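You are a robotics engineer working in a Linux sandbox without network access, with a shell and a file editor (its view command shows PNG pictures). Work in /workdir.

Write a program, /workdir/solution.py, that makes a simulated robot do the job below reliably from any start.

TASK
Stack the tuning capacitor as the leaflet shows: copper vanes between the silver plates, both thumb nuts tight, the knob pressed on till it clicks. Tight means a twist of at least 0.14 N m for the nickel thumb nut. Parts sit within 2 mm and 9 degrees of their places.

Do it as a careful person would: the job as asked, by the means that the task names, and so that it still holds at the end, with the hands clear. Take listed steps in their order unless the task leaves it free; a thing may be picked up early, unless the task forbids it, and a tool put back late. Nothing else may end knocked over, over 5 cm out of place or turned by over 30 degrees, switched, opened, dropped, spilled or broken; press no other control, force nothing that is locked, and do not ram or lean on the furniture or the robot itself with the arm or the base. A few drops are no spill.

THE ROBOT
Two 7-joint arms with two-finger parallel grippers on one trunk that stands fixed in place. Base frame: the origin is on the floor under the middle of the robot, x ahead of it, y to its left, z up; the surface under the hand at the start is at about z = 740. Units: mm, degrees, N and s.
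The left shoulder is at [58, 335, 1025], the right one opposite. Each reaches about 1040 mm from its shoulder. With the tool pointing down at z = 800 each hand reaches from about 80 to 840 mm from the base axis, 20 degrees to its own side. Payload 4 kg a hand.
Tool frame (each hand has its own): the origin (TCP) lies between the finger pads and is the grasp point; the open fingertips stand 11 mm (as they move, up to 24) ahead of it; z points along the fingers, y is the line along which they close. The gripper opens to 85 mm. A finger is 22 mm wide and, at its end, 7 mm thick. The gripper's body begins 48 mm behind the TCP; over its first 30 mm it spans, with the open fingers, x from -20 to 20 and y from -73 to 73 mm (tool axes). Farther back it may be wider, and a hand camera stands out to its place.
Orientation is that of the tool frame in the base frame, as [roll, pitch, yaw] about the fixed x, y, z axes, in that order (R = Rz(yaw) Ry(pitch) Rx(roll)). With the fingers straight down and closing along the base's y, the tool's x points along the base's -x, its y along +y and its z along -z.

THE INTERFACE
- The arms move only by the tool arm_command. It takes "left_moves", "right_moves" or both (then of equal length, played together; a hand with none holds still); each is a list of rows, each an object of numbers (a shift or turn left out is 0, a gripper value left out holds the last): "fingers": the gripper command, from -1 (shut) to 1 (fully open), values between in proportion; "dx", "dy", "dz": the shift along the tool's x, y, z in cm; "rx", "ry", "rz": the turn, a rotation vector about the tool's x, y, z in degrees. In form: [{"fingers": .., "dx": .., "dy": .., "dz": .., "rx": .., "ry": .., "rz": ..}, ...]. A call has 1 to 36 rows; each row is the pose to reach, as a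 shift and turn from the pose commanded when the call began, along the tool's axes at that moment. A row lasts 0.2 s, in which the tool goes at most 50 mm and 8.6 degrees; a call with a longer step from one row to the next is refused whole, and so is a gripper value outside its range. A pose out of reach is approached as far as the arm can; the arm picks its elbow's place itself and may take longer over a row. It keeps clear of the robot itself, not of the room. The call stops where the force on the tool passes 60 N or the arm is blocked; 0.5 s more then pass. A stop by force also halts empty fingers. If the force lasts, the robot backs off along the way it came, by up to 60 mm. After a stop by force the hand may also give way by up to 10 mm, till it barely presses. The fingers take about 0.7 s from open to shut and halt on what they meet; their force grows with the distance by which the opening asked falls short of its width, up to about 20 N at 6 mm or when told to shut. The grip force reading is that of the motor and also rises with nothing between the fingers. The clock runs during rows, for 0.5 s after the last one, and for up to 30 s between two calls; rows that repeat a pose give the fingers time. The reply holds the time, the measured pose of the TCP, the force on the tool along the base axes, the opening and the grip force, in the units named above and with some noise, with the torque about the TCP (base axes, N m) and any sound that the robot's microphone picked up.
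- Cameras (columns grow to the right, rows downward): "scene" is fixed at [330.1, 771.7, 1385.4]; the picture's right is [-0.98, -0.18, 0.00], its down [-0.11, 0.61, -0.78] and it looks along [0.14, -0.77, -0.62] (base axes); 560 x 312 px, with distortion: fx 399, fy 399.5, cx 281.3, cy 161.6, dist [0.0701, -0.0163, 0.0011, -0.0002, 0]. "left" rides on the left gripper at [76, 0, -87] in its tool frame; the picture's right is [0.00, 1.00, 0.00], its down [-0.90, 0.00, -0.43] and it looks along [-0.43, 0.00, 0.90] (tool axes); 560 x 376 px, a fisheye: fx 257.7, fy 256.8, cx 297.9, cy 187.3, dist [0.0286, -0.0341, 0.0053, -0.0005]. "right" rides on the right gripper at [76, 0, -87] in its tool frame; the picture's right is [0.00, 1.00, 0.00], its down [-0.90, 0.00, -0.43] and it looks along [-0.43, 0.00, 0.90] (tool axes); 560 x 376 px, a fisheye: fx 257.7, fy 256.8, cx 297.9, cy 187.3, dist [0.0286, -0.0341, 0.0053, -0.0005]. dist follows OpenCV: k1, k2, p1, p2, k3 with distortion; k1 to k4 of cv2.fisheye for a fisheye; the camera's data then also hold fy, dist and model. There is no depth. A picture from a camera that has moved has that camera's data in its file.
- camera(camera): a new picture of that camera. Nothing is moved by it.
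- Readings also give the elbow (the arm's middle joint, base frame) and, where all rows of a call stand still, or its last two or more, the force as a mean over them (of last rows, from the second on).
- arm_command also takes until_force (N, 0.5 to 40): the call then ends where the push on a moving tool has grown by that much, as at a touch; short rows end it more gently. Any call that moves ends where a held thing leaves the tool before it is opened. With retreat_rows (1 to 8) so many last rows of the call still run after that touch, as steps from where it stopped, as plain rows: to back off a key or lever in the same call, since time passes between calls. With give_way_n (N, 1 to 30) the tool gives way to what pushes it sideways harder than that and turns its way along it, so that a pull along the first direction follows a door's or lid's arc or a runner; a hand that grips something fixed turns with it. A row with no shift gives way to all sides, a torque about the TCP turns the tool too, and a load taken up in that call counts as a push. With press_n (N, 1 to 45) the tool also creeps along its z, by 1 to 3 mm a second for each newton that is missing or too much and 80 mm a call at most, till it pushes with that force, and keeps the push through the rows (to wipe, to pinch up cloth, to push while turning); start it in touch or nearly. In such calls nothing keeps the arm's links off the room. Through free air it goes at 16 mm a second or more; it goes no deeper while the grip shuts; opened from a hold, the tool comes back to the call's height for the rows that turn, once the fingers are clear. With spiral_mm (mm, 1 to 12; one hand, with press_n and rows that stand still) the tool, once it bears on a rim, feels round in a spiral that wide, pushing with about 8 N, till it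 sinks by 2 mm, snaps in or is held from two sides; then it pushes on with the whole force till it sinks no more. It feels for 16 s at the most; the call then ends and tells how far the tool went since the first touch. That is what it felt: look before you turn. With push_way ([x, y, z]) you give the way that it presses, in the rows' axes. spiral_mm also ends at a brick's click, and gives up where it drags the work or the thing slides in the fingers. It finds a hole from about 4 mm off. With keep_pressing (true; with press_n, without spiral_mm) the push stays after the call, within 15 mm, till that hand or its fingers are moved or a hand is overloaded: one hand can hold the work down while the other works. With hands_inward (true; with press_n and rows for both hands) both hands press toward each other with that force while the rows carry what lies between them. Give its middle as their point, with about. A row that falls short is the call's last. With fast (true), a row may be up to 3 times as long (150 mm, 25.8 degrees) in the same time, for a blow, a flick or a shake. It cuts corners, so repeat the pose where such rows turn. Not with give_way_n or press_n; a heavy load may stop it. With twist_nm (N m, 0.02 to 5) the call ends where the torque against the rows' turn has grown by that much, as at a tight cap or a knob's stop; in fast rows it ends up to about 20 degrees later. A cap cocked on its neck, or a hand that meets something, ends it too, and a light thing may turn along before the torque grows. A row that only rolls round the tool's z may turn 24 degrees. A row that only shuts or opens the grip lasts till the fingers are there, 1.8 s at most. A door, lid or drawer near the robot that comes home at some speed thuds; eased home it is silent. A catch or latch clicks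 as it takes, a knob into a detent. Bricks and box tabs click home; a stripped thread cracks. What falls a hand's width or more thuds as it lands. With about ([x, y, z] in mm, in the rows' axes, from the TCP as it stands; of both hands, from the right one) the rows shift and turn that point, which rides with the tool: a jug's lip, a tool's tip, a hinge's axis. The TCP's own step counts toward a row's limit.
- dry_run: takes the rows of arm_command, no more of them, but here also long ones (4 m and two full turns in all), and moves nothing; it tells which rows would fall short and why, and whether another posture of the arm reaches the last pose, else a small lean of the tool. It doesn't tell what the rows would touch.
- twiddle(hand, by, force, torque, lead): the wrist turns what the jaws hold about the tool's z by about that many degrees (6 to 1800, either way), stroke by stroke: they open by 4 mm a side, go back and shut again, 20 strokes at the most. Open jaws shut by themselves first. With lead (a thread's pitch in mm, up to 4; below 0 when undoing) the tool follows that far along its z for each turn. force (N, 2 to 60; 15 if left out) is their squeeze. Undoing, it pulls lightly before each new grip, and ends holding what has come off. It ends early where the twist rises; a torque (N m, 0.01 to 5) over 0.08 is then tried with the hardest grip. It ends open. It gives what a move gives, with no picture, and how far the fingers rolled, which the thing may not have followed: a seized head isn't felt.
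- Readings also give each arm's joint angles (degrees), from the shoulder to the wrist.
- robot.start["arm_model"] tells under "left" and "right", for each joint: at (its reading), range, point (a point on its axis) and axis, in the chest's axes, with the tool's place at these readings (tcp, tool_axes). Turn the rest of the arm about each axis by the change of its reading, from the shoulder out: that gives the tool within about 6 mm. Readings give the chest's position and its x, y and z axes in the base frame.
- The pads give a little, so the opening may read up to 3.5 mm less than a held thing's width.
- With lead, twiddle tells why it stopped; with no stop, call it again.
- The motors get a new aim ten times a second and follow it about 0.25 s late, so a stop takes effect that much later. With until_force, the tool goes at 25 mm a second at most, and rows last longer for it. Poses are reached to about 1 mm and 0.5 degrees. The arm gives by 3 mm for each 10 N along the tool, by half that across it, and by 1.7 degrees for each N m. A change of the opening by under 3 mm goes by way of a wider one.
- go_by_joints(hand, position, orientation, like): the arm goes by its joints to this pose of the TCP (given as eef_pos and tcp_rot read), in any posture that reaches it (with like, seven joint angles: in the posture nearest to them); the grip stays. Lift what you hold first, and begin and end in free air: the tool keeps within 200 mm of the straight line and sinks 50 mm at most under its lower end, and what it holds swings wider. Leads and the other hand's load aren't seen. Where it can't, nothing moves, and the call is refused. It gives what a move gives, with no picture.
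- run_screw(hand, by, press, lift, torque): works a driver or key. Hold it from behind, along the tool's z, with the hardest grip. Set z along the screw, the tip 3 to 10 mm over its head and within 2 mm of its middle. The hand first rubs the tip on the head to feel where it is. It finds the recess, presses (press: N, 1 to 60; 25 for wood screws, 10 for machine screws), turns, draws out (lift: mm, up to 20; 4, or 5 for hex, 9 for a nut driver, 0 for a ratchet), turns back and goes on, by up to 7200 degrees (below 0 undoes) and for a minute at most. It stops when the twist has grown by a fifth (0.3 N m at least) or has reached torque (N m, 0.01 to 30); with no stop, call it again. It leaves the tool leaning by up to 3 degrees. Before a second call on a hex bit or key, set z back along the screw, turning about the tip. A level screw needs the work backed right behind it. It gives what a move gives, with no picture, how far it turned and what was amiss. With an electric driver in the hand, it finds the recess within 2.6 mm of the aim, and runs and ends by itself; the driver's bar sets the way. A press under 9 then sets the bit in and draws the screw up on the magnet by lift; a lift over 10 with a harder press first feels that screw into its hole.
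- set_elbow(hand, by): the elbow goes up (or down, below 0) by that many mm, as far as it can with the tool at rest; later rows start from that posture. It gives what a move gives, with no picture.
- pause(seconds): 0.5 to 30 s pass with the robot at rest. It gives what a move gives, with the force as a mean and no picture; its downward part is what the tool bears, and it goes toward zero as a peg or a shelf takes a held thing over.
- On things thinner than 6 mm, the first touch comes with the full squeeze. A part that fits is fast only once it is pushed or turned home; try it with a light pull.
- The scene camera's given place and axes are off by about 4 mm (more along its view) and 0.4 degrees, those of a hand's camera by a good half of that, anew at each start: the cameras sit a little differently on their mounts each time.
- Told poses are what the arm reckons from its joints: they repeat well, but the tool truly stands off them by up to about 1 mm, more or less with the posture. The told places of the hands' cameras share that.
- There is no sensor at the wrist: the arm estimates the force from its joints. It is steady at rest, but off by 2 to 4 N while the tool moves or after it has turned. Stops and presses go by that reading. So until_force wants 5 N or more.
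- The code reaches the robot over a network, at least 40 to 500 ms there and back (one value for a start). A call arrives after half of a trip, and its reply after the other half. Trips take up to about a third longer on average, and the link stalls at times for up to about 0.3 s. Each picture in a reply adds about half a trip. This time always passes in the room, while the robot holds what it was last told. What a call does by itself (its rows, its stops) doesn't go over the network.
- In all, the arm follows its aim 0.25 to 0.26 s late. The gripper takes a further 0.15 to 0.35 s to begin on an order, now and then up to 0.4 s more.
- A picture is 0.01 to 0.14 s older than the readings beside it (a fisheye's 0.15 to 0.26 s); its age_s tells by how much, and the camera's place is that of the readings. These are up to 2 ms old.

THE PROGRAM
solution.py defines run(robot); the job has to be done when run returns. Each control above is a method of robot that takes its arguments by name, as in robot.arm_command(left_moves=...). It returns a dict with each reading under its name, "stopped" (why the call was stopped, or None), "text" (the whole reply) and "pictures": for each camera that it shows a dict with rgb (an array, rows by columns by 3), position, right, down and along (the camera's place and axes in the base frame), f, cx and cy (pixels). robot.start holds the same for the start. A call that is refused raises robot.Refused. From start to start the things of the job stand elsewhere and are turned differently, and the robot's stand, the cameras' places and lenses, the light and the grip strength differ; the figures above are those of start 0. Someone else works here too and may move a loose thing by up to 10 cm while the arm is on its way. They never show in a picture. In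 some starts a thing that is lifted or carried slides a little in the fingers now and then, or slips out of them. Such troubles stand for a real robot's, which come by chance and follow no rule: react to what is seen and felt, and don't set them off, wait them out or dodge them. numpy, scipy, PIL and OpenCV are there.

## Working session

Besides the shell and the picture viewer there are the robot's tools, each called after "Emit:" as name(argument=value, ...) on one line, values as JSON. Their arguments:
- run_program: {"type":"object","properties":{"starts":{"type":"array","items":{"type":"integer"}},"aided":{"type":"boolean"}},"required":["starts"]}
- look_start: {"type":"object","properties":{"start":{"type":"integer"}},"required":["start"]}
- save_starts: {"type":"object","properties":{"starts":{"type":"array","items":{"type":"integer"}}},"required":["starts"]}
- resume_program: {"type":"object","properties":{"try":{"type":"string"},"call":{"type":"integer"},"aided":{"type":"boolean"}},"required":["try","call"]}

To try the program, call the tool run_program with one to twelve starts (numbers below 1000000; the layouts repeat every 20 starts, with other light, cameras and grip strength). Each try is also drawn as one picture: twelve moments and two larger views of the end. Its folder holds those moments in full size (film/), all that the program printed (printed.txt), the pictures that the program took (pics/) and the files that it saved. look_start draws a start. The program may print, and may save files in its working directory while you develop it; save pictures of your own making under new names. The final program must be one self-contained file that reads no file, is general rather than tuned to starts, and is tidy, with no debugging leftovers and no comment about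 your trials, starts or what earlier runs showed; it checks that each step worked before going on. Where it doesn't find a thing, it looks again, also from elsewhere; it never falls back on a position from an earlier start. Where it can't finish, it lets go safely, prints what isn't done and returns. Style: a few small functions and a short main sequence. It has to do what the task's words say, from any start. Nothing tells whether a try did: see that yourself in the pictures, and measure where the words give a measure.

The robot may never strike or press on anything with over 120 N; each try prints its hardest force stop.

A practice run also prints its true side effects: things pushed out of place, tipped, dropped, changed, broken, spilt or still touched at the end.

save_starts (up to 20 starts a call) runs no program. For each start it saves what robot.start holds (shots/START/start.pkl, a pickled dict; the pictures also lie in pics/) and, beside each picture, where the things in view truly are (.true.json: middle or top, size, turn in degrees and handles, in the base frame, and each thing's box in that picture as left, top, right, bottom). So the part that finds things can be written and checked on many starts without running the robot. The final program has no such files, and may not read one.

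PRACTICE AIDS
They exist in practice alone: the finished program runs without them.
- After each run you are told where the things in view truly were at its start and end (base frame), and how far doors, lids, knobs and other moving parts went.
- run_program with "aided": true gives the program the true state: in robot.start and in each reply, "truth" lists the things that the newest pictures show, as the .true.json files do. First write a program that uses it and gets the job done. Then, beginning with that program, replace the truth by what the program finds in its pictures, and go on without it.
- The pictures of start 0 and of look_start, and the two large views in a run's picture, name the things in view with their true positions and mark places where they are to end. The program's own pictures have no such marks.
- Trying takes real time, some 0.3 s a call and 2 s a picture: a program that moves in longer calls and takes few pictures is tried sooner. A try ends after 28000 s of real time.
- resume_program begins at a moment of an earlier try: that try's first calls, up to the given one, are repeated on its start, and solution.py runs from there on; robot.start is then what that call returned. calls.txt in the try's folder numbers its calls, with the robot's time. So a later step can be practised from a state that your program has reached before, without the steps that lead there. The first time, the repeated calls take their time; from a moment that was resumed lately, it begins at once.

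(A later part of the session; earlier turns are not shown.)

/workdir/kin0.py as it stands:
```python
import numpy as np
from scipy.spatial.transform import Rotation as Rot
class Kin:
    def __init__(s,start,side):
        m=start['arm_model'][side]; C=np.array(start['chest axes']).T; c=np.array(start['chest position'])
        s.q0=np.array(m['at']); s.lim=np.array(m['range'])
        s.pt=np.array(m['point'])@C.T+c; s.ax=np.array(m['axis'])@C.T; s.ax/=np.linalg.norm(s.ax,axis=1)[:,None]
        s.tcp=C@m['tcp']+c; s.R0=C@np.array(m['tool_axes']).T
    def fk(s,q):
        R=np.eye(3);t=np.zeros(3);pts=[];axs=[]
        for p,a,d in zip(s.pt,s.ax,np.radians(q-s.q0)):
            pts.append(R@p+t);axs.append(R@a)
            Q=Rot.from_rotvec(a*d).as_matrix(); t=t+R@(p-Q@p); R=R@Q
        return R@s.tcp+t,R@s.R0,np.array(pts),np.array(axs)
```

View /workdir/v/p1.png

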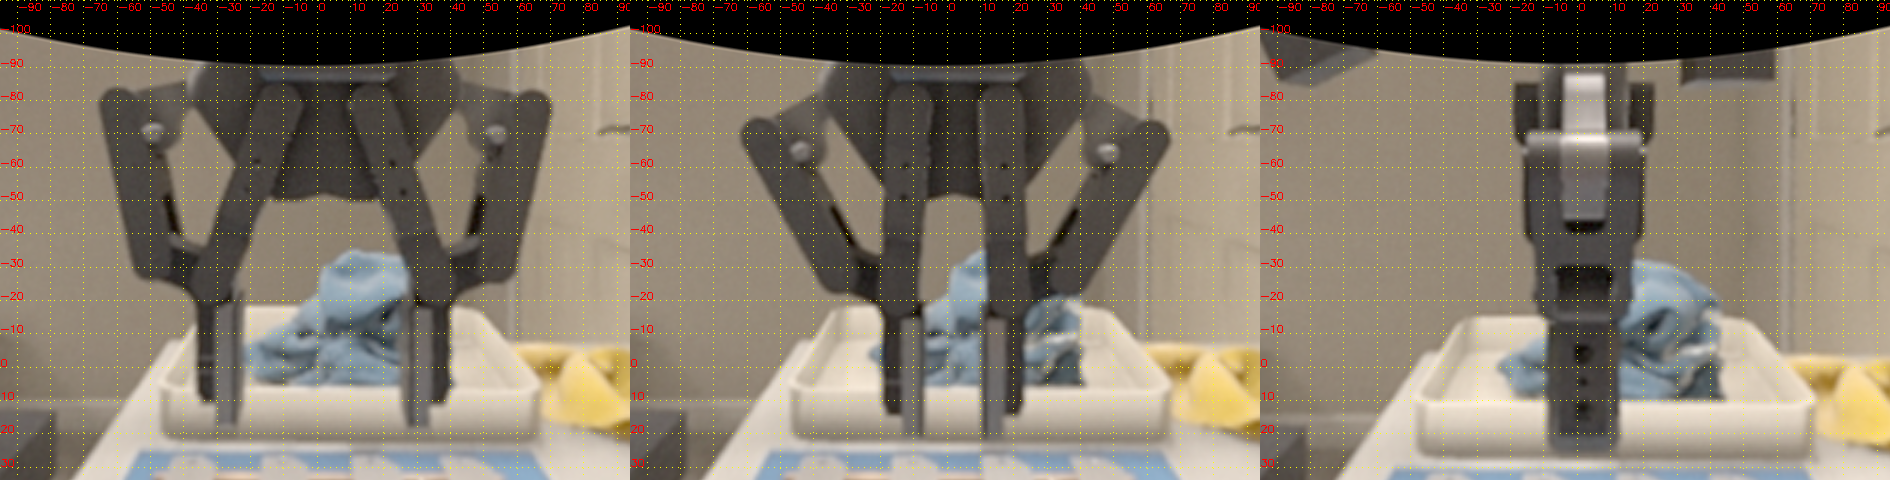

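View /workdir/v/p2.png

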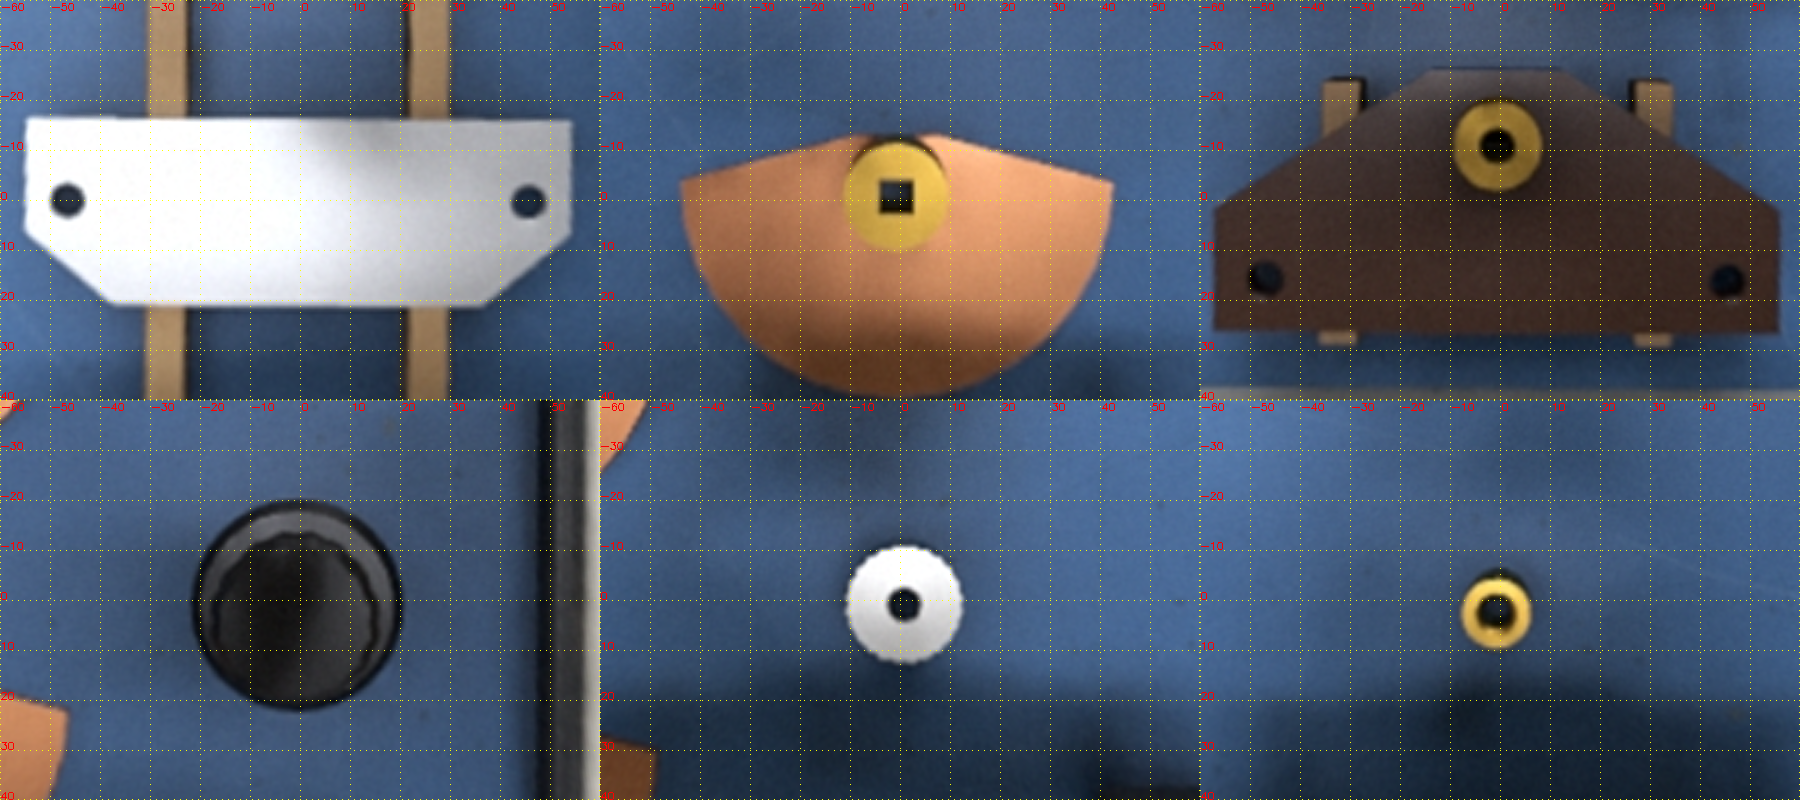

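```bash
cd /workdir
cat > core.py <<'EOF'
import numpy as np
import cv2
from scipy.spatial.transform import Rotation

UP = np.array([0.0, 0.0, 1.0])


def turn(axis, degrees):
    return Rotation.from_euler(axis, degrees, degrees=True).as_matrix()


def pose(place=(0, 0, 0), axes=np.eye(3)):
    T = np.eye(4)
    T[:3, :3], T[:3, 3] = axes, place
    return T


def nudge(v):
    """The pose of a shift (mm) and a rotation vector (degrees)."""
    return pose(v[:3], Rotation.from_rotvec(v[3:6], degrees=True).as_matrix())


def twist(T):
    return np.r_[T[:3, 3], Rotation.from_matrix(T[:3, :3]).as_rotvec(degrees=True)]


def carry(T, points):
    return np.asarray(points, float) @ T[:3, :3].T + T[:3, 3]


def raised(T, by):
    return pose(by * UP) @ T


def yaw_of(T):
    return np.degrees(np.arctan2(T[1, 0], T[0, 0]))


def wrap(angle):
    return (angle + 180) % 360 - 180


def downward(heading, lean=0.0):
    """Tool axes for fingers that point down, the hand camera looking along the heading."""
    return turn('z', heading) @ turn('y', 180 - lean)


inv = np.linalg.inv


class View:
    """A hand camera's picture, with the camera's pose."""

    def __init__(self, picture, tool, mount):
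        self.lens, self.tool = picture, tool
        self.rgb = picture['rgb'].astype(np.float32)
        axes = Rotation.from_matrix(np.c_[picture['right'], picture['down'], picture['along']]).as_matrix()
        self.told = pose(picture['position'], axes)
        self.camera = self.told @ mount

    def project(self, points, camera=None):
        q = carry(inv(self.camera if camera is None else camera), points)
        r = np.hypot(q[..., 0], q[..., 1]) + 1e-9
        a = np.arctan2(r, q[..., 2])
        a = np.where(a < 1.4, a * np.polyval([*self.lens['dist'][::-1], 1], a * a), 9) / r
        return np.stack([self.lens['cx'] + self.lens['f'] * a * q[..., 0],
                         self.lens['cy'] + self.lens['fy'] * a * q[..., 1]], -1)

    def sample(self, pixels, image=None):
        return cv2.remap(self.rgb if image is None else image, pixels.astype(np.float32), None, cv2.INTER_CUBIC)


class Arm:
    UPPER, FORE, HAND = 420.8, 314.3, 309.6

    def __init__(self, robot, side):
        self.robot, self.side = robot, side
        self.sign = 1 if side == 'left' else -1
        self.shoulder = np.array([60.0, 330.0 * self.sign, 1025.0])
        self.mount = np.eye(4)
        self.aim = None
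        self.read(robot.start)

    def read(self, reply, aim=None):
        self.reply = reply
        self.tool = pose(reply[self.side + '_eef_pos'], turn('xyz', reply[self.side + '_tcp_rot']))
        self.width = reply[self.side + '_width']
        self.force = np.array(reply[self.side + '_ft_force'])
        self.joints = np.array(reply[self.side + '_joint angles'])
        kept = aim is not None and not reply['stopped'] and np.abs(twist(inv(aim) @ self.tool)).max() < 2
        self.aim = aim if kept else self.tool
        return reply

    def posture(self, T):
        """Elbow-up joint angles for a tool pose, or None where it is out of easy reach."""
        w = T[:3, 3] - self.HAND * T[:3, 2] - self.shoulder
        span = np.linalg.norm(w)
        if not 262 < span < 728:
            return None
        azimuth = np.degrees(np.arctan2(w[1], w[0]))
        elbow = np.degrees(np.arccos((span ** 2 - self.UPPER ** 2 - self.FORE ** 2) / (2 * self.UPPER * self.FORE)))
        upper = np.degrees(np.arccos(w[2] / span) - np.arcsin(self.FORE * np.sin(np.radians(elbow)) / span))
        forearm = turn('z', azimuth) @ turn('y', upper + elbow)
        a, b, c = Rotation.from_matrix(forearm.T @ T[:3, :3] @ turn('z', 180)).as_euler('ZYZ', degrees=True)
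        q = np.array([-azimuth * self.sign, upper, 0, elbow, -a * self.sign, b, -c * self.sign])
        return q if abs(a) < 80 and 12 < b < 112 and abs(c) < 168 else None

    def travel(self, T):
        like = self.posture(T)
        angles = Rotation.from_matrix(T[:3, :3]).as_euler('xyz', degrees=True)
        self.read(self.robot.go_by_joints(hand=self.side, position=T[:3, 3].tolist(), orientation=angles.tolist(),
                                          like=like.tolist()), T)

    def move(self, T, step=30.0, rest=0, **options):
        """A straight move to a tool pose, step mm a row."""
        v = twist(inv(self.aim) @ T)
        n = int(np.clip(np.ceil(max(np.linalg.norm(v[:3]) / step, np.linalg.norm(v[3:]) / 8)), 1, 36 - rest))
        shares = [(i + 1) / n for i in range(n)] + [1] * rest
        rows = [dict(zip(('dx', 'dy', 'dz', 'rx', 'ry', 'rz'), (s * v / [10, 10, 10, 1, 1, 1]).tolist())) for s in shares]
        return self.read(self.robot.arm_command(**{self.side + '_moves': rows}, **options), T)

    def fingers(self, *widths):
        rows = [{'fingers': float(np.clip(w / 42.5 - 1, -1, 1))} for w in widths]
        return self.read(self.robot.arm_command(**{self.side + '_moves': rows}), self.aim)

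    def look(self):
        reply = self.robot.camera(camera=self.side)
        if self.side + '_eef_pos' in reply:
            self.read(reply, self.aim)
        return View(reply['pictures'][self.side], self.tool, self.mount)
EOF
cat > dbg.py <<'EOF'


import pickle as _pk
np.set_printoptions(precision=2, suppress=True, linewidth=200)
def log(*a):
    with open('log.txt', 'a') as f:
        print(*a, file=f)
def keep(v, name):
    _pk.dump((v.lens, v.tool, v.camera), open(name + '.pkl', 'wb'))
    return v
EOF
python3 -c "
from core import *
import pickle
np.set_printoptions(precision=1,suppress=True)
from kin0 import Kin
class R: start=pickle.load(open('shots/0/start.pkl','rb'))
for side in ['left','right']:
    a=Arm(R,side);k=Kin(R.start,side)
    for T in [pose([420,85,950],downward(-90)),pose([500,-50,800],downward(120,20)),pose([500,-50,800],downward(170,-20))]:
        q=a.posture(T); p,Rm,_,_=k.fk(q); print(q,twist(inv(T)@pose(p,Rm)))
print(downward(0,20))
"
cat > exp.py <<'EOF'


def run(robot):
    L, R = Arm(robot, 'left'), Arm(robot, 'right')
    R.travel(pose([380, -380, 1000], downward(90)))
    k = 0
    def shot(T, travel=False):
        nonlocal k
        if travel: L.travel(T)
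        L.move(T, rest=2); keep(L.look(), f'f{k}'); log(k, L.tool[:3, 3], L.joints, L.reply['t'], list(L.reply)[:4]); k += 1
    for h in [30, 90, 150, -150, -90]:
        shot(pose([456, 85, 900], downward(h)), True)
    for p in [[456, 20, 885], [400, 20, 885], [510, 20, 885], [456, 20, 960]]:
        shot(pose(p, downward(-90)))
    shot(pose([456, 10, 890], downward(-90, 20)))
    shot(pose([456, 70, 890], downward(-90, -20)))
    for p in [[470, -36, 900], [510, -36, 800], [430, -36, 800], [470, -36, 810], [470, -36, 900]]:
        shot(pose(p, downward(-90)))
    shot(pose([365, 85, 900], downward(180)), True)
    for p in [[365, 85, 810], [365, 120, 802], [365, 50, 802], [390, 85, 802], [365, 85, 900]]:
        shot(pose(p, downward(180)))
    for p in [[440, -33, 900], [420, -33, 800], [440, -80, 800], [420, 10, 810], [330, -28, 800], [340, -60, 790], [340, -60, 900], [500, 85, 900]]:
        shot(pose(p, downward(180)))
    shot(pose([556, 10, 900], downward(-90)), True)
    for p in [[556, 10, 810], [590, 10, 810], [556, 60, 810], [556, 60, 900]]:
        shot(pose(p, downward(-90)))
EOF
cat core.py dbg.py exp.py > solution.py
```

```text
[ 34.2  22.6   0.   96.8  -0.   60.7 124.2] [  -1.1   -0.8    0.     0.    -0.  -111.5]
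[ 43.7  66.3   0.   42.8  -5.5  90.1 -15.3] [ 15.9  58.1  -5.9 -11.1   0.  -30.6]
[ 47.1  43.5   0.   96.1 -27.2  26.8  60.1] [-73.1 102.9 -26.7 -25.4   0.   69.8]
[ 49.1  36.8   0.   72.2  -0.   71.  -40.9] [ 1.  -1.2  0.   0.  -0.  81.9]
[20.9 46.7  0.  88.5 25.7 51.1 63.5] [ 192.7   32.8  -70.   -55.3   -0.  -152.1]
[ 41.6  39.8   0.  105.3 -36.3  26.9  83.2] [-123.2 -104.   -44.9   35.3    0.   -97.1]
[[-0.9  0.   0.3]
 [ 0.   1.   0. ]
 [-0.3  0.  -0.9]]
```

```bash
cd /workdir; python3 -c "
import numpy as np,pickle
np.set_printoptions(precision=1,suppress=True)
from kin0 import Kin
for s in [0,7,18]:
  st=pickle.load(open(f'shots/{s}/start.pkl','rb'))
  for side in ['left','right']:
    k=Kin(st,side); r=k.fk(np.zeros(7)); print(side,r[3].round().astype(int).tolist(), r[2][1])
"
```

```text
left [[0, 0, -1], [0, 1, 0], [0, 0, 1], [0, 1, 0], [0, 0, 1], [0, 1, 0], [0, 0, 1]] [  59.9  335.3 1024.9]
right [[0, 0, 1], [0, 1, 0], [0, 0, -1], [0, 1, 0], [0, 0, -1], [0, 1, 0], [0, 0, -1]] [  60.1 -335.5 1024.9]
left [[0, 0, -1], [0, 1, 0], [0, 0, 1], [0, 1, 0], [0, 0, 1], [0, 1, 0], [0, 0, 1]] [  60.   335.4 1024.9]
right [[0, 0, 1], [0, 1, 0], [0, 0, -1], [0, 1, 0], [0, 0, -1], [0, 1, 0], [0, 0, -1]] [  60.2 -335.4 1024.9]
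left [[0, 0, -1], [0, 1, 0], [0, 0, 1], [0, 1, 0], [0, 0, 1], [0, 1, 0], [0, 0, 1]] [  59.8  335.7 1024.7]
right [[0, 0, 1], [0, 1, 0], [0, 0, -1], [0, 1, 0], [0, 0, -1], [0, 1, 0], [0, 0, -1]] [  60.2 -335.1 1024.7]
```

```bash
cd /workdir; sed -i 's/elbow, -a \* self.sign, b, -c \* self.sign/elbow, a * self.sign, b, c * self.sign/' core.py; python3 -c "
from core import *
import pickle
np.set_printoptions(precision=1,suppress=True)
from kin0 import Kin
class R: start=pickle.load(open('shots/0/start.pkl','rb'))
for side in ['left','right']:
    a=Arm(R,side);k=Kin(R.start,side)
    for T in [pose([420,85,950],downward(-90)),pose([500,-50,800],downward(120,20)),pose([500,-50,800],downward(170,-20))]:
        q=a.posture(T); p,Rm,_,_=k.fk(q); print(q,twist(inv(T)@pose(p,Rm)))
"; sed -i 's/return turn(.z., heading) @ turn(.y., 180 - lean)/return turn("z", heading) @ turn("y", 180 - lean)/' core.py; python3 -c "
from core import *
print(downward(0,20).round(2))"; cat core.py dbg.py exp.py > solution.py
```

```text
[  34.2   22.6    0.    96.8    0.    60.7 -124.2] [-1.  -0.8  0.  -0.  -0.  -0. ]
[43.7 66.3  0.  42.8  5.5 90.1 15.3] [ 0.3  1.2 -0.1 -0.   0.  -0. ]
[ 47.1  43.5   0.   96.1  27.2  26.8 -60.1] [-0.9  0.8 -0.2  0.   0.  -0. ]
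[49.1 36.8  0.  72.2  0.  71.  40.9] [ 0.9 -1.1  0.   0.   0.  -0. ]
[ 20.9  46.7   0.   88.5 -25.7  51.1 -63.5] [-1.4 -0.4  0.4 -0.  -0.  -0. ]
[ 41.6  39.8   0.  105.3  36.3  26.9 -83.2] [-1.3 -0.8 -0.2  0.  -0.  -0. ]
[[-0.94  0.    0.34]
 [ 0.    1.    0.  ]
 [-0.34  0.   -0.94]]
```

```bash
cd /workdir; sed -i 's/\[420, 10, 810\]/[410, 0, 810]/' exp.py; cat core.py dbg.py exp.py > solution.py
```

```text
(no output)
```

Emit:
run_program(starts=[0,20])

```text
start 0: the program ran to its end; ended at 122 s after 78 calls; force stops 0; side effects: none; picture: runs/005_start0/film.png
truly, at the start (base frame, mm): capacitor frame middle [456.0, 85.0, 802.0], turned -90.0 degrees; fixed plate middle [325.0, 280.0, 761.0], turned -90.0 degrees; brass spacer middle [512.0, 202.0, 756.0], turned -178.0 degrees; brass spacer middle [287.0, 88.0, 756.0], turned 138.0 degrees; copper moving vane middle [326.0, -120.0, 757.0], turned -90.0 degrees; fixed plate middle [395.0, 280.0, 761.0], turned -90.0 degrees; brass spacer middle [259.0, 43.0, 745.0], turned 17.0 degrees; brass spacer middle [276.0, -106.0, 756.0], turned -81.0 degrees; copper moving vane middle [414.0, -120.0, 757.0], turned -90.0 degrees; fixed plate middle [465.0, 280.0, 761.0], turned -90.0 degrees; brass spacer middle [242.0, 296.0, 745.0], turned -60.0 degrees; brass spacer middle [342.0, 106.0, 756.0], turned 83.0 degrees; copper moving vane middle [502.0, -120.0, 757.0], turned -90.0 degrees; fixed plate middle [535.0, 280.0, 761.0], turned -90.0 degrees; brass spacer middle [276.0, 218.0, 756.0], turned 110.0 degrees; brass spacer middle [339.0, 199.0, 756.0], turned 153.0 degrees
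truly, at the end (base frame, mm): capacitor frame middle [456.0, 85.0, 802.0], turned -90.0 degrees; fixed plate middle [325.0, 280.0, 761.0], turned -90.0 degrees; brass spacer middle [512.0, 202.0, 756.0], turned -178.0 degrees; brass spacer middle [287.0, 88.0, 756.0], turned 138.0 degrees; copper moving vane middle [326.0, -120.0, 757.0], turned -90.0 degrees; fixed plate middle [395.0, 280.0, 761.0], turned -90.0 degrees; brass spacer middle [259.0, 43.0, 745.0], turned 17.0 degrees; brass spacer middle [276.0, -106.0, 756.0], turned -81.0 degrees; copper moving vane middle [414.0, -120.0, 757.0], turned -90.0 degrees; fixed plate middle [465.0, 280.0, 761.0], turned -90.0 degrees; brass spacer middle [242.0, 296.0, 745.0], turned -60.0 degrees; brass spacer middle [342.0, 106.0, 756.0], turned 83.0 degrees; copper moving vane middle [502.0, -120.0, 757.0], turned -90.0 degrees; fixed plate middle [535.0, 280.0, 761.0], turned -90.0 degrees; brass spacer middle [276.0, 218.0, 756.0], turned 110.0 degrees; brass spacer middle [339.0, 199.0, 756.0], turned 153.0 degrees

start 20: the program ran to its end; ended at 115 s after 78 calls; force stops 0; side effects: none; picture: runs/005_start20/film.png
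truly, at the start (base frame, mm): capacitor frame middle [456.0, 85.0, 802.0], turned -90.0 degrees; fixed plate middle [325.0, 280.0, 761.0], turned -90.0 degrees; brass spacer middle [512.0, 202.0, 756.0], turned -178.0 degrees; brass spacer middle [287.0, 88.0, 756.0], turned 138.0 degrees; copper moving vane middle [326.0, -120.0, 757.0], turned -90.0 degrees; fixed plate middle [395.0, 280.0, 761.0], turned -90.0 degrees; brass spacer middle [259.0, 43.0, 745.0], turned 17.0 degrees; brass spacer middle [276.0, -106.0, 756.0], turned -81.0 degrees; copper moving vane middle [414.0, -120.0, 757.0], turned -90.0 degrees; fixed plate middle [465.0, 280.0, 761.0], turned -90.0 degrees; brass spacer middle [242.0, 296.0, 745.0], turned -60.0 degrees; brass spacer middle [342.0, 106.0, 756.0], turned 83.0 degrees; copper moving vane middle [502.0, -120.0, 757.0], turned -90.0 degrees; fixed plate middle [535.0, 280.0, 761.0], turned -90.0 degrees; brass spacer middle [276.0, 218.0, 756.0], turned 110.0 degrees; brass spacer middle [339.0, 199.0, 756.0], turned 153.0 degrees
truly, at the end (base frame, mm): capacitor frame middle [456.0, 85.0, 802.0], turned -90.0 degrees; fixed plate middle [325.0, 280.0, 761.0], turned -90.0 degrees; brass spacer middle [512.0, 202.0, 756.0], turned -178.0 degrees; brass spacer middle [287.0, 88.0, 756.0], turned 138.0 degrees; copper moving vane middle [326.0, -120.0, 757.0], turned -90.0 degrees; fixed plate middle [395.0, 280.0, 761.0], turned -90.0 degrees; brass spacer middle [259.0, 43.0, 745.0], turned 17.0 degrees; brass spacer middle [276.0, -106.0, 756.0], turned -81.0 degrees; copper moving vane middle [414.0, -120.0, 757.0], turned -90.0 degrees; fixed plate middle [465.0, 280.0, 761.0], turned -90.0 degrees; brass spacer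 middle [242.0, 296.0, 745.0], turned -60.0 degrees; brass spacer middle [342.0, 106.0, 756.0], turned 83.0 degrees; copper moving vane middle [502.0, -120.0, 757.0], turned -90.0 degrees; fixed plate middle [535.0, 280.0, 761.0], turned -90.0 degrees; brass spacer middle [276.0, 218.0, 756.0], turned 110.0 degrees; brass spacer middle [339.0, 199.0, 756.0], turned 153.0 degrees
```

```bash
cd /workdir; ls runs; head -12 runs/*_start20/log.txt
```

```text
002_start18
003_start0
004_start0
005_start0
005_start20
0 [455.8  85.2 900.2] [ 30.1  29.6  -2.4  95.6   1.7  54.6 116.8] 16.2 ['stopped', 'text', 't', 'left_eef_pos']
1 [456.   85.  899.7] [32.  29.7  0.9 95.4 -0.7 55.  59.1] 21.7 ['stopped', 'text', 't', 'left_eef_pos']
2 [455.6  84.8 899.9] [32.2 29.7  0.8 95.3 -0.5 55.1 -1.1] 27.4 ['stopped', 'text', 't', 'left_eef_pos']
3 [455.6  84.9 900. ] [ 31.9  29.6   0.7  95.5  -0.6  54.8 -61. ] 33.0 ['stopped', 'text', 't', 'left_eef_pos']
4 [456.2  85.2 900. ] [  31.7   29.6    0.3   95.5   -0.2   54.8 -121.2] 38.6 ['stopped', 'text', 't', 'left_eef_pos']
5 [455.8  20.  885.3] [  38.3   34.9    0.6   88.9   -0.4   56.1 -127.4] 40.7 ['stopped', 'text', 't', 'left_eef_pos']
6 [399.8  19.9 885.3] [  42.7   30.2    0.7   97.9   -0.4   51.8 -131.6] 42.7 ['stopped', 'text', 't', 'left_eef_pos']
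7 [510.4  20.1 884.8] [  34.6   40.1    0.4   78.8   -0.3   61.  -124. ] 45.0 ['stopped', 'text', 't', 'left_eef_pos']
8 [455.9  19.7 960.1] [  38.3   30.1    0.5   82.1   -0.3   67.6 -127.5] 47.3 ['stopped', 'text', 't', 'left_eef_pos']
9 [456.1  10.  890.2] [  21.3   31.   -10.1  100.4  -19.    40.4 -105.9] 49.3 ['stopped', 'text', 't', 'left_eef_pos']
10 [456.2  69.3 890.4] [  47.4   40.1    8.3   81.8   10.3   71.7 -134.9] 52.0 ['stopped', 'text', 't', 'left_eef_pos']
11 [470.  -35.5 900. ] [  43.    39.5    2.3   76.9   -1.3   63.7 -130.7] 54.3 ['stopped', 'text', 't', 'left_eef_pos']
```

```bash
cd /workdir; cat > dev.py <<'EOF'
import pickle, numpy as np, cv2
np.set_printoptions(precision=2, suppress=True, linewidth=200)
def load(View, path, mount=np.eye(4)):
    lens, tool, cam = pickle.load(open(path, 'rb'))
    v = View(lens, tool, mount); v.used = cam
    return v
def bgr(im): return np.ascontiguousarray(np.clip(im, 0, 255).astype(np.uint8)[:, :, ::-1])
def sheet(ims, cols, name):
    h = max(i.shape[0] for i in ims); w = max(i.shape[1] for i in ims)
    ims = [cv2.copyMakeBorder(i, 0, h - i.shape[0] + 2, 0, w - i.shape[1] + 2, cv2.BORDER_CONSTANT) for i in ims]
    ims += [ims[0] * 0] * (-len(ims) % cols)
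    cv2.imwrite(name, np.vstack([np.hstack(ims[i:i + cols]) for i in range(0, len(ims), cols)]))
def label(im, t):
    cv2.putText(im, str(t), (3, 13), 0, 0.45, (0, 0, 0), 3); cv2.putText(im, str(t), (3, 13), 0, 0.45, (0, 255, 255), 1); return im
EOF
python3 -c "
from core import *; from dev import *
V=[load(View,f'runs/005_start20/f{k}.pkl') for k in range(35)]
sheet([label(bgr(V[k].rgb),k) for k in [12,13,14,17,18,20,23,26,32]],3,'v/p1.png')
"
```

```text
(no output)
```

View /workdir/v/p1.png

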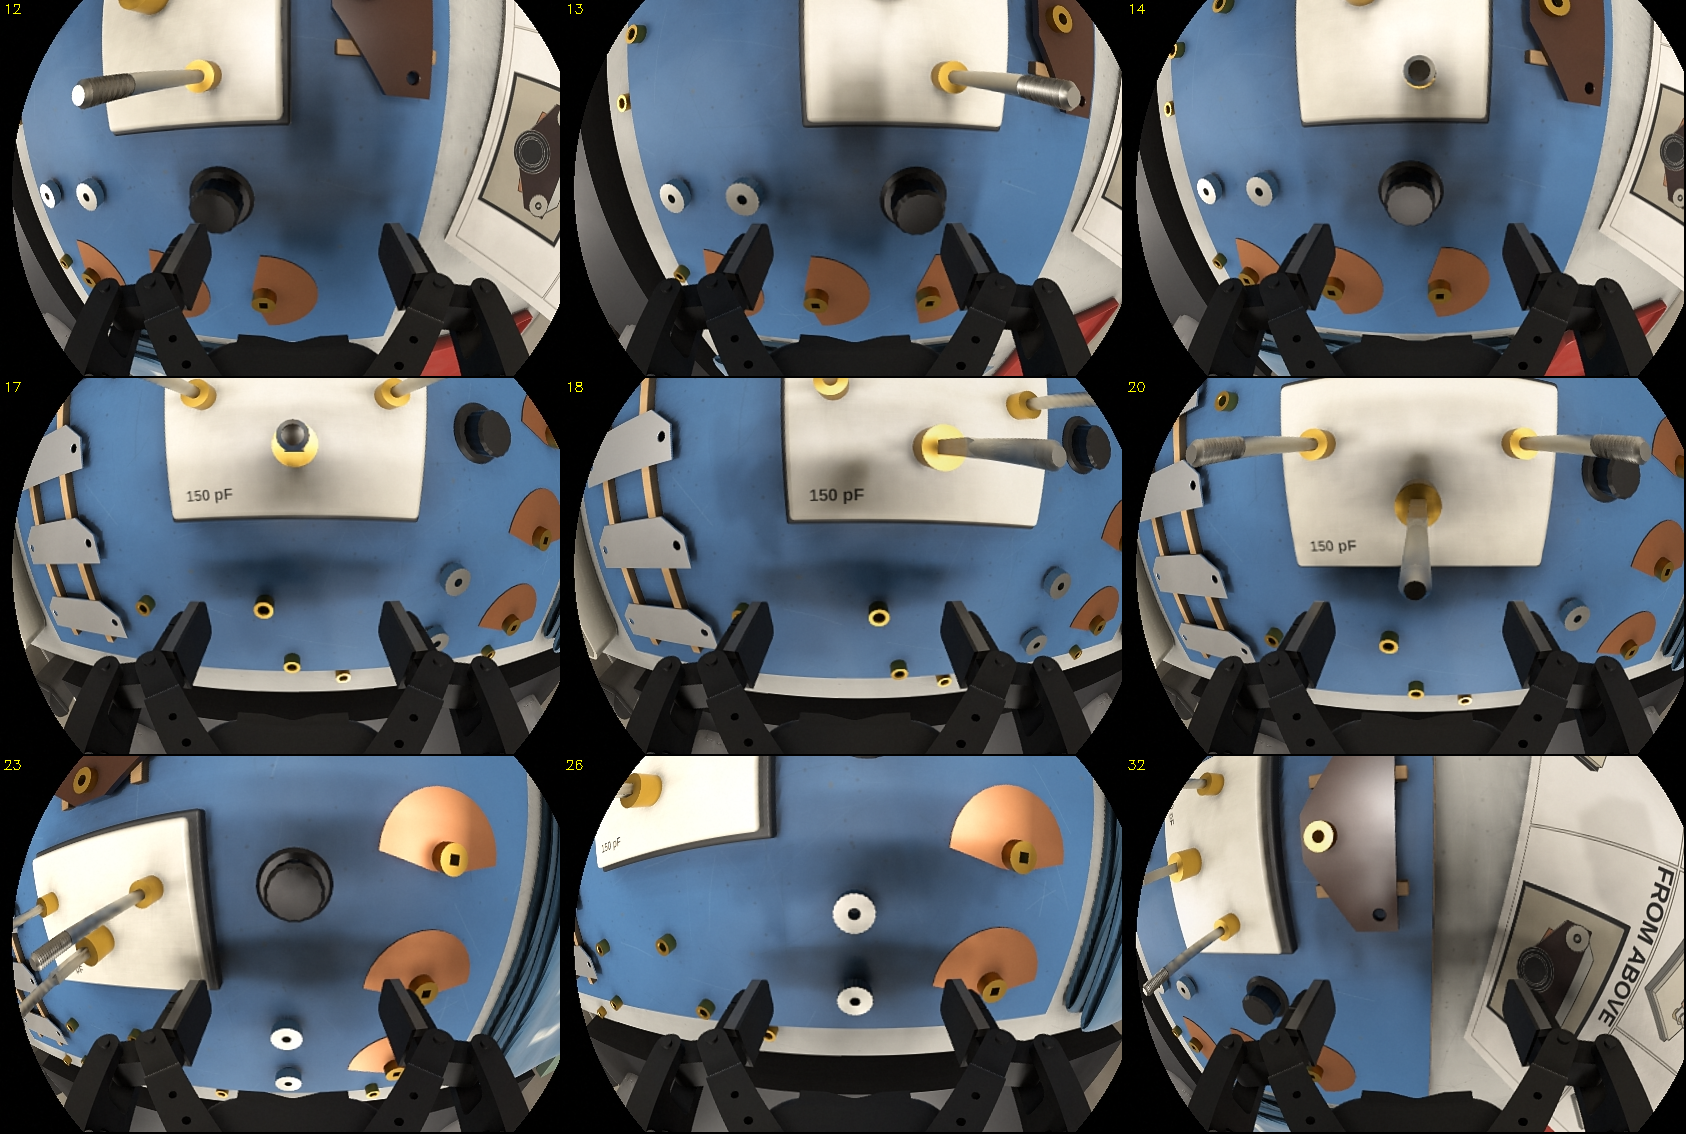

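```bash
cd /workdir; cat > vis.py <<'EOF'


# ---------------------------------------------------------------- edge models and their fit to pictures

ANY, LIGHT, DARK, WARM = (0, 0, 0), (0.58, 0.58, 0.58), (-0.58, -0.58, -0.58), (0.6, 0.2, -0.77)
ALWAYS, NEAR, FAR = 0, 1, -1


def rim(corners, z, tone=ANY, seen=ALWAYS, bulge=0.0, pitch=2.0, trim=0.0):
    """Edge samples along a level, anticlockwise outline: point, tangent, tone, side seen from, bulge."""
    rows = []
    for a, b in zip(np.array(corners, float), np.roll(corners, -1, 0)):
        length = np.linalg.norm(b - a)
        n, t = max(1, round((length - 2 * trim) / pitch)), (b - a) / length
        rows += [[*(a + t * (trim + (length - 2 * trim) * (i + 0.5) / n)), z, *t, 0, *tone, seen, bulge] for i in range(n)]
    return np.array(rows)


def circle(radius, centre=(0, 0), n=None, start=0, end=360):
    a = np.radians(np.linspace(start, end, n or max(16, int(radius * 4)), endpoint=end - start < 360))
    return np.array(centre) + radius * np.c_[np.cos(a), np.sin(a)]


def ring(radius, z, centre=(0, 0), tone=ANY, seen=ALWAYS):
    n = max(16, int(radius * 4))
    return rim(circle(radius / np.cos(np.pi / n), centre, n), z, tone, seen)


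def post(radius, low, high, centre=(0, 0), tone=ANY):
    """Edge samples along both flanks of an upright cylinder."""
    heights = np.arange(low + 0.75, high, 1.5)
    return np.array([[*centre, z, 0, 0, way, *tone, ALWAYS, radius] for z in heights for way in (1, -1)])


def box(x, y, centre=(0, 0)):
    return np.array([(x, -y), (x, y), (-x, y), (-x, -y)]) + centre


def find_edges(view, model, T, reach):
    """For each visible sample the nearest strong edge across it: (samples, normals, edge pixels, contrast)."""
    points, tangents = carry(T, model[:, :3]), model[:, 3:6] @ T[:3, :3].T
    sight = view.camera[:3, 3] - points
    distance = np.linalg.norm(sight, axis=1)
    facing = np.sum(np.cross(tangents, T[:3, 2]) * sight, 1) / distance
    pixels = view.project(points)
    along = view.project(points + 0.1 * tangents) - pixels
    length = np.linalg.norm(along, axis=1) + 1e-9
    along /= length[:, None]
    normal = np.c_[-along[:, 1], along[:, 0]]
    sideways = np.cross(tangents, sight)
    sideways /= np.linalg.norm(sideways, axis=1)[:, None] + 1e-9
    points = points + model[:, 10:11] * sideways
    pixels = view.project(points)
    ok = view.clear(pixels) & (facing * model[:, 9] >= 0) & (length * distance > 0.02 * view.lens['f'])
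    if not ok.any():
        return np.zeros((0, 3)), np.zeros((0, 2)), np.zeros((0, 2)), np.zeros(0), ok
    points, pixels, along, normal, tone = points[ok], pixels[ok], along[ok], normal[ok], model[ok, 6:9]
    steps = np.arange(-reach - 1.0, reach + 1.01, 0.5)
    line = pixels[:, None] + steps[:, None] * normal[:, None]
    profile = sum(view.sample(line + s * along[:, None]) for s in (-0.8, 0, 0.8)) / 3
    slope = profile[:, :-2] - profile[:, 2:]
    strength = np.where(tone.any(1)[:, None], np.sum(slope * tone[:, None], 2), np.linalg.norm(slope, axis=2))
    before, here, after = strength[:, :-2], strength[:, 1:-1], strength[:, 2:]
    score = np.where((here >= before) & (here > after), here, 0) * np.exp(-0.7 * (steps[2:-2] / reach) ** 2)
    i, best = np.arange(len(score)), score.argmax(1)
    before, here, after = before[i, best], here[i, best], after[i, best]
    offset = steps[2:-2][best] + 0.25 * (after - before) / np.maximum(2 * here - before - after, 1e-3)
    contrast = np.where(score[i, best] > 0, here, 0)
    return carry(inv(T), points), normal, pixels + np.clip(offset, -reach, reach)[:, None] * normal, contrast, ok


def fit(model, views, T, spread, held=False, mount_spread=None, reaches=(5, 4, 3, 2, 1.5, 1.5)):
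    """Refine a thing's pose on the edges in the views; a held thing's pose is relative to the tool.

    spread: how far the pose may be off along and about the thing's own axes (mm, degrees).
    Returns the pose, the share of its edges that are there and, with mount_spread, the camera's offset.
    """
    prior = np.maximum(np.r_[spread, np.zeros(6) if mount_spread is None else mount_spread], 1e-4)
    free, x = np.flatnonzero(prior > 1e-3), np.zeros(12)
    cameras = [view.camera for view in views]

    def placed(view, x):
        return (view.tool if held else np.eye(4)) @ T @ nudge(x[:6])

    def misfit(x, edges):
        return np.concatenate([np.sum(normal * (view.project(carry(placed(view, x), points), camera @ nudge(x[6:])) - found), 1)
                               for view, camera, (points, normal, found, *_) in zip(views, cameras, edges)])

    for reach in reaches:
        for view, camera in zip(views, cameras):
            view.camera = camera @ nudge(x[6:])
        edges = [find_edges(view, model, placed(view, x), reach) for view in views]
        contrast = np.concatenate([e[3] for e in edges])
        if len(contrast) < 8:
            return T, 0.0
        trust = np.clip((contrast - 4) / 16, 0, 1)
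        r = misfit(x, edges)
        J = np.array([misfit(x + 0.01 * np.eye(12)[k], edges) - r for k in free]).T / 0.01
        step = np.zeros(len(free))
        for _ in range(6):
            w = trust / (1 + ((r + J @ step) / (0.35 * reach)) ** 2) ** 2
            step = -np.linalg.solve(J.T @ (J * w[:, None]) + np.diag(prior[free] ** -2),
                                    J.T @ (w * r) + x[free] / prior[free] ** 2)
        x[free] += step
    share = float(np.mean((np.abs(r + J @ step) < 0.9) * np.clip((contrast - 4) / 6, 0, 1)))
    for view, camera in zip(views, cameras):
        view.camera = camera @ nudge(x[6:])
    return T @ nudge(x[:6]), share
EOF
python3 - <<'EOF'
s=open('/workdir/core.py').read()
s=s.replace('''    def sample(self''','''    def clear(self, pixels):
        """Which pixels show the room, not the picture's border or the gripper."""
        u, v = np.clip(np.nan_to_num(pixels), 0, np.array(self.open.shape[::-1]) - 1).astype(int).T
        return self.open[v, u].T > 0

    def sample(self''')
s=s.replace('''        self.camera = self.told @ mount
''','''        self.camera = self.told @ mount
        self.open = np.zeros(self.rgb.shape[:2], np.uint8)
        cv2.circle(self.open, (int(picture['cx']), int(picture['cy'])), 278, 1, -1)
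        cv2.rectangle(self.open, (0, 0), self.open.shape[::-1], 0, 8)
        self.open[222:] = 0
''')
open('/workdir/core.py','w').write(s)
EOF
cat >> dev.py <<'EOF'
def overlay(v, model, T, find_edges, carry, zoom=3, margin=12, reach=1.5, size=None, centre=None):
    pts, n, found, c, ok = find_edges(v, model, T, reach)
    px = v.project(carry(T, pts))
    if len(px) == 0: px = v.project(carry(T, model[:, :3])); found = px; c = np.zeros(len(px))
    lo = np.floor(px.min(0) - margin); hi = px.max(0) + margin
    if size: lo = np.floor(((lo + hi) / 2 if centre is None else centre) - np.array(size) / 2); hi = lo + size
    M = np.array([[zoom, 0, -lo[0] * zoom], [0, zoom, -lo[1] * zoom]], float)
    im = cv2.warpAffine(bgr(v.rgb), M, tuple(((hi - lo) * zoom).astype(int)), flags=cv2.INTER_CUBIC)
    for p, f, k in zip(px, found, c):
        good = k > 7 and np.linalg.norm(p - f) < 0.9
        cv2.circle(im, tuple(np.round((p - lo) * zoom * 8).astype(int)), 8, (0, 255, 0) if good else (0, 0, 255), -1, cv2.LINE_AA, 3)
    return im
EOF
cat > t1.py <<'EOF'
exec(open('core.py').read()+open('vis.py').read()); from dev import *
PLATE=[(-15.5,-53),(7,-53),(20.5,-36),(20.5,36),(7,53),(-15.5,53)]
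for st in ['005_start0','005_start20']:
    V=[load(View,f'runs/{st}/f{k}.pkl') for k in range(35)]
    def frame(hx=49,hy=68,zt=22,r=1.5,cx=26,sx=-10,z1=34,z2=40):
        return np.vstack([rim(box(hx-r,hy-r),zt-r,LIGHT,FAR,r,trim=4),ring(6.5,z1,(sx+cx,45),WARM),ring(6.5,z1,(sx+cx,-45),WARM),ring(9,z2,(sx,0),WARM)])
    T,sh=fit(frame(),V[:11],pose([456,85,751]),[5,5,2,0,0,3],mount_spread=[3,3,3,.3,.3,.3],reaches=(6,5,4,3,3,2,2))
    print(twist(T),sh,twist(inv(V[0].told)@V[0].camera))
    sheet([overlay(V[k],frame(),T,find_edges,carry,size=(230,190)) for k in [0,2,4,5,6,7]],3,'v/p1.png')
EOF
python3 t1.py
```

```text
[456.2   85.24 749.38   0.     0.    -0.11] 0.7388275795039447 [ 0.38 -2.19  1.32  0.02  0.19 -0.19]
[456.01  84.59 749.25   0.     0.    -0.06] 0.7439769569227267 [ 1.89  1.17 -1.12  0.05  0.17  0.15]
```

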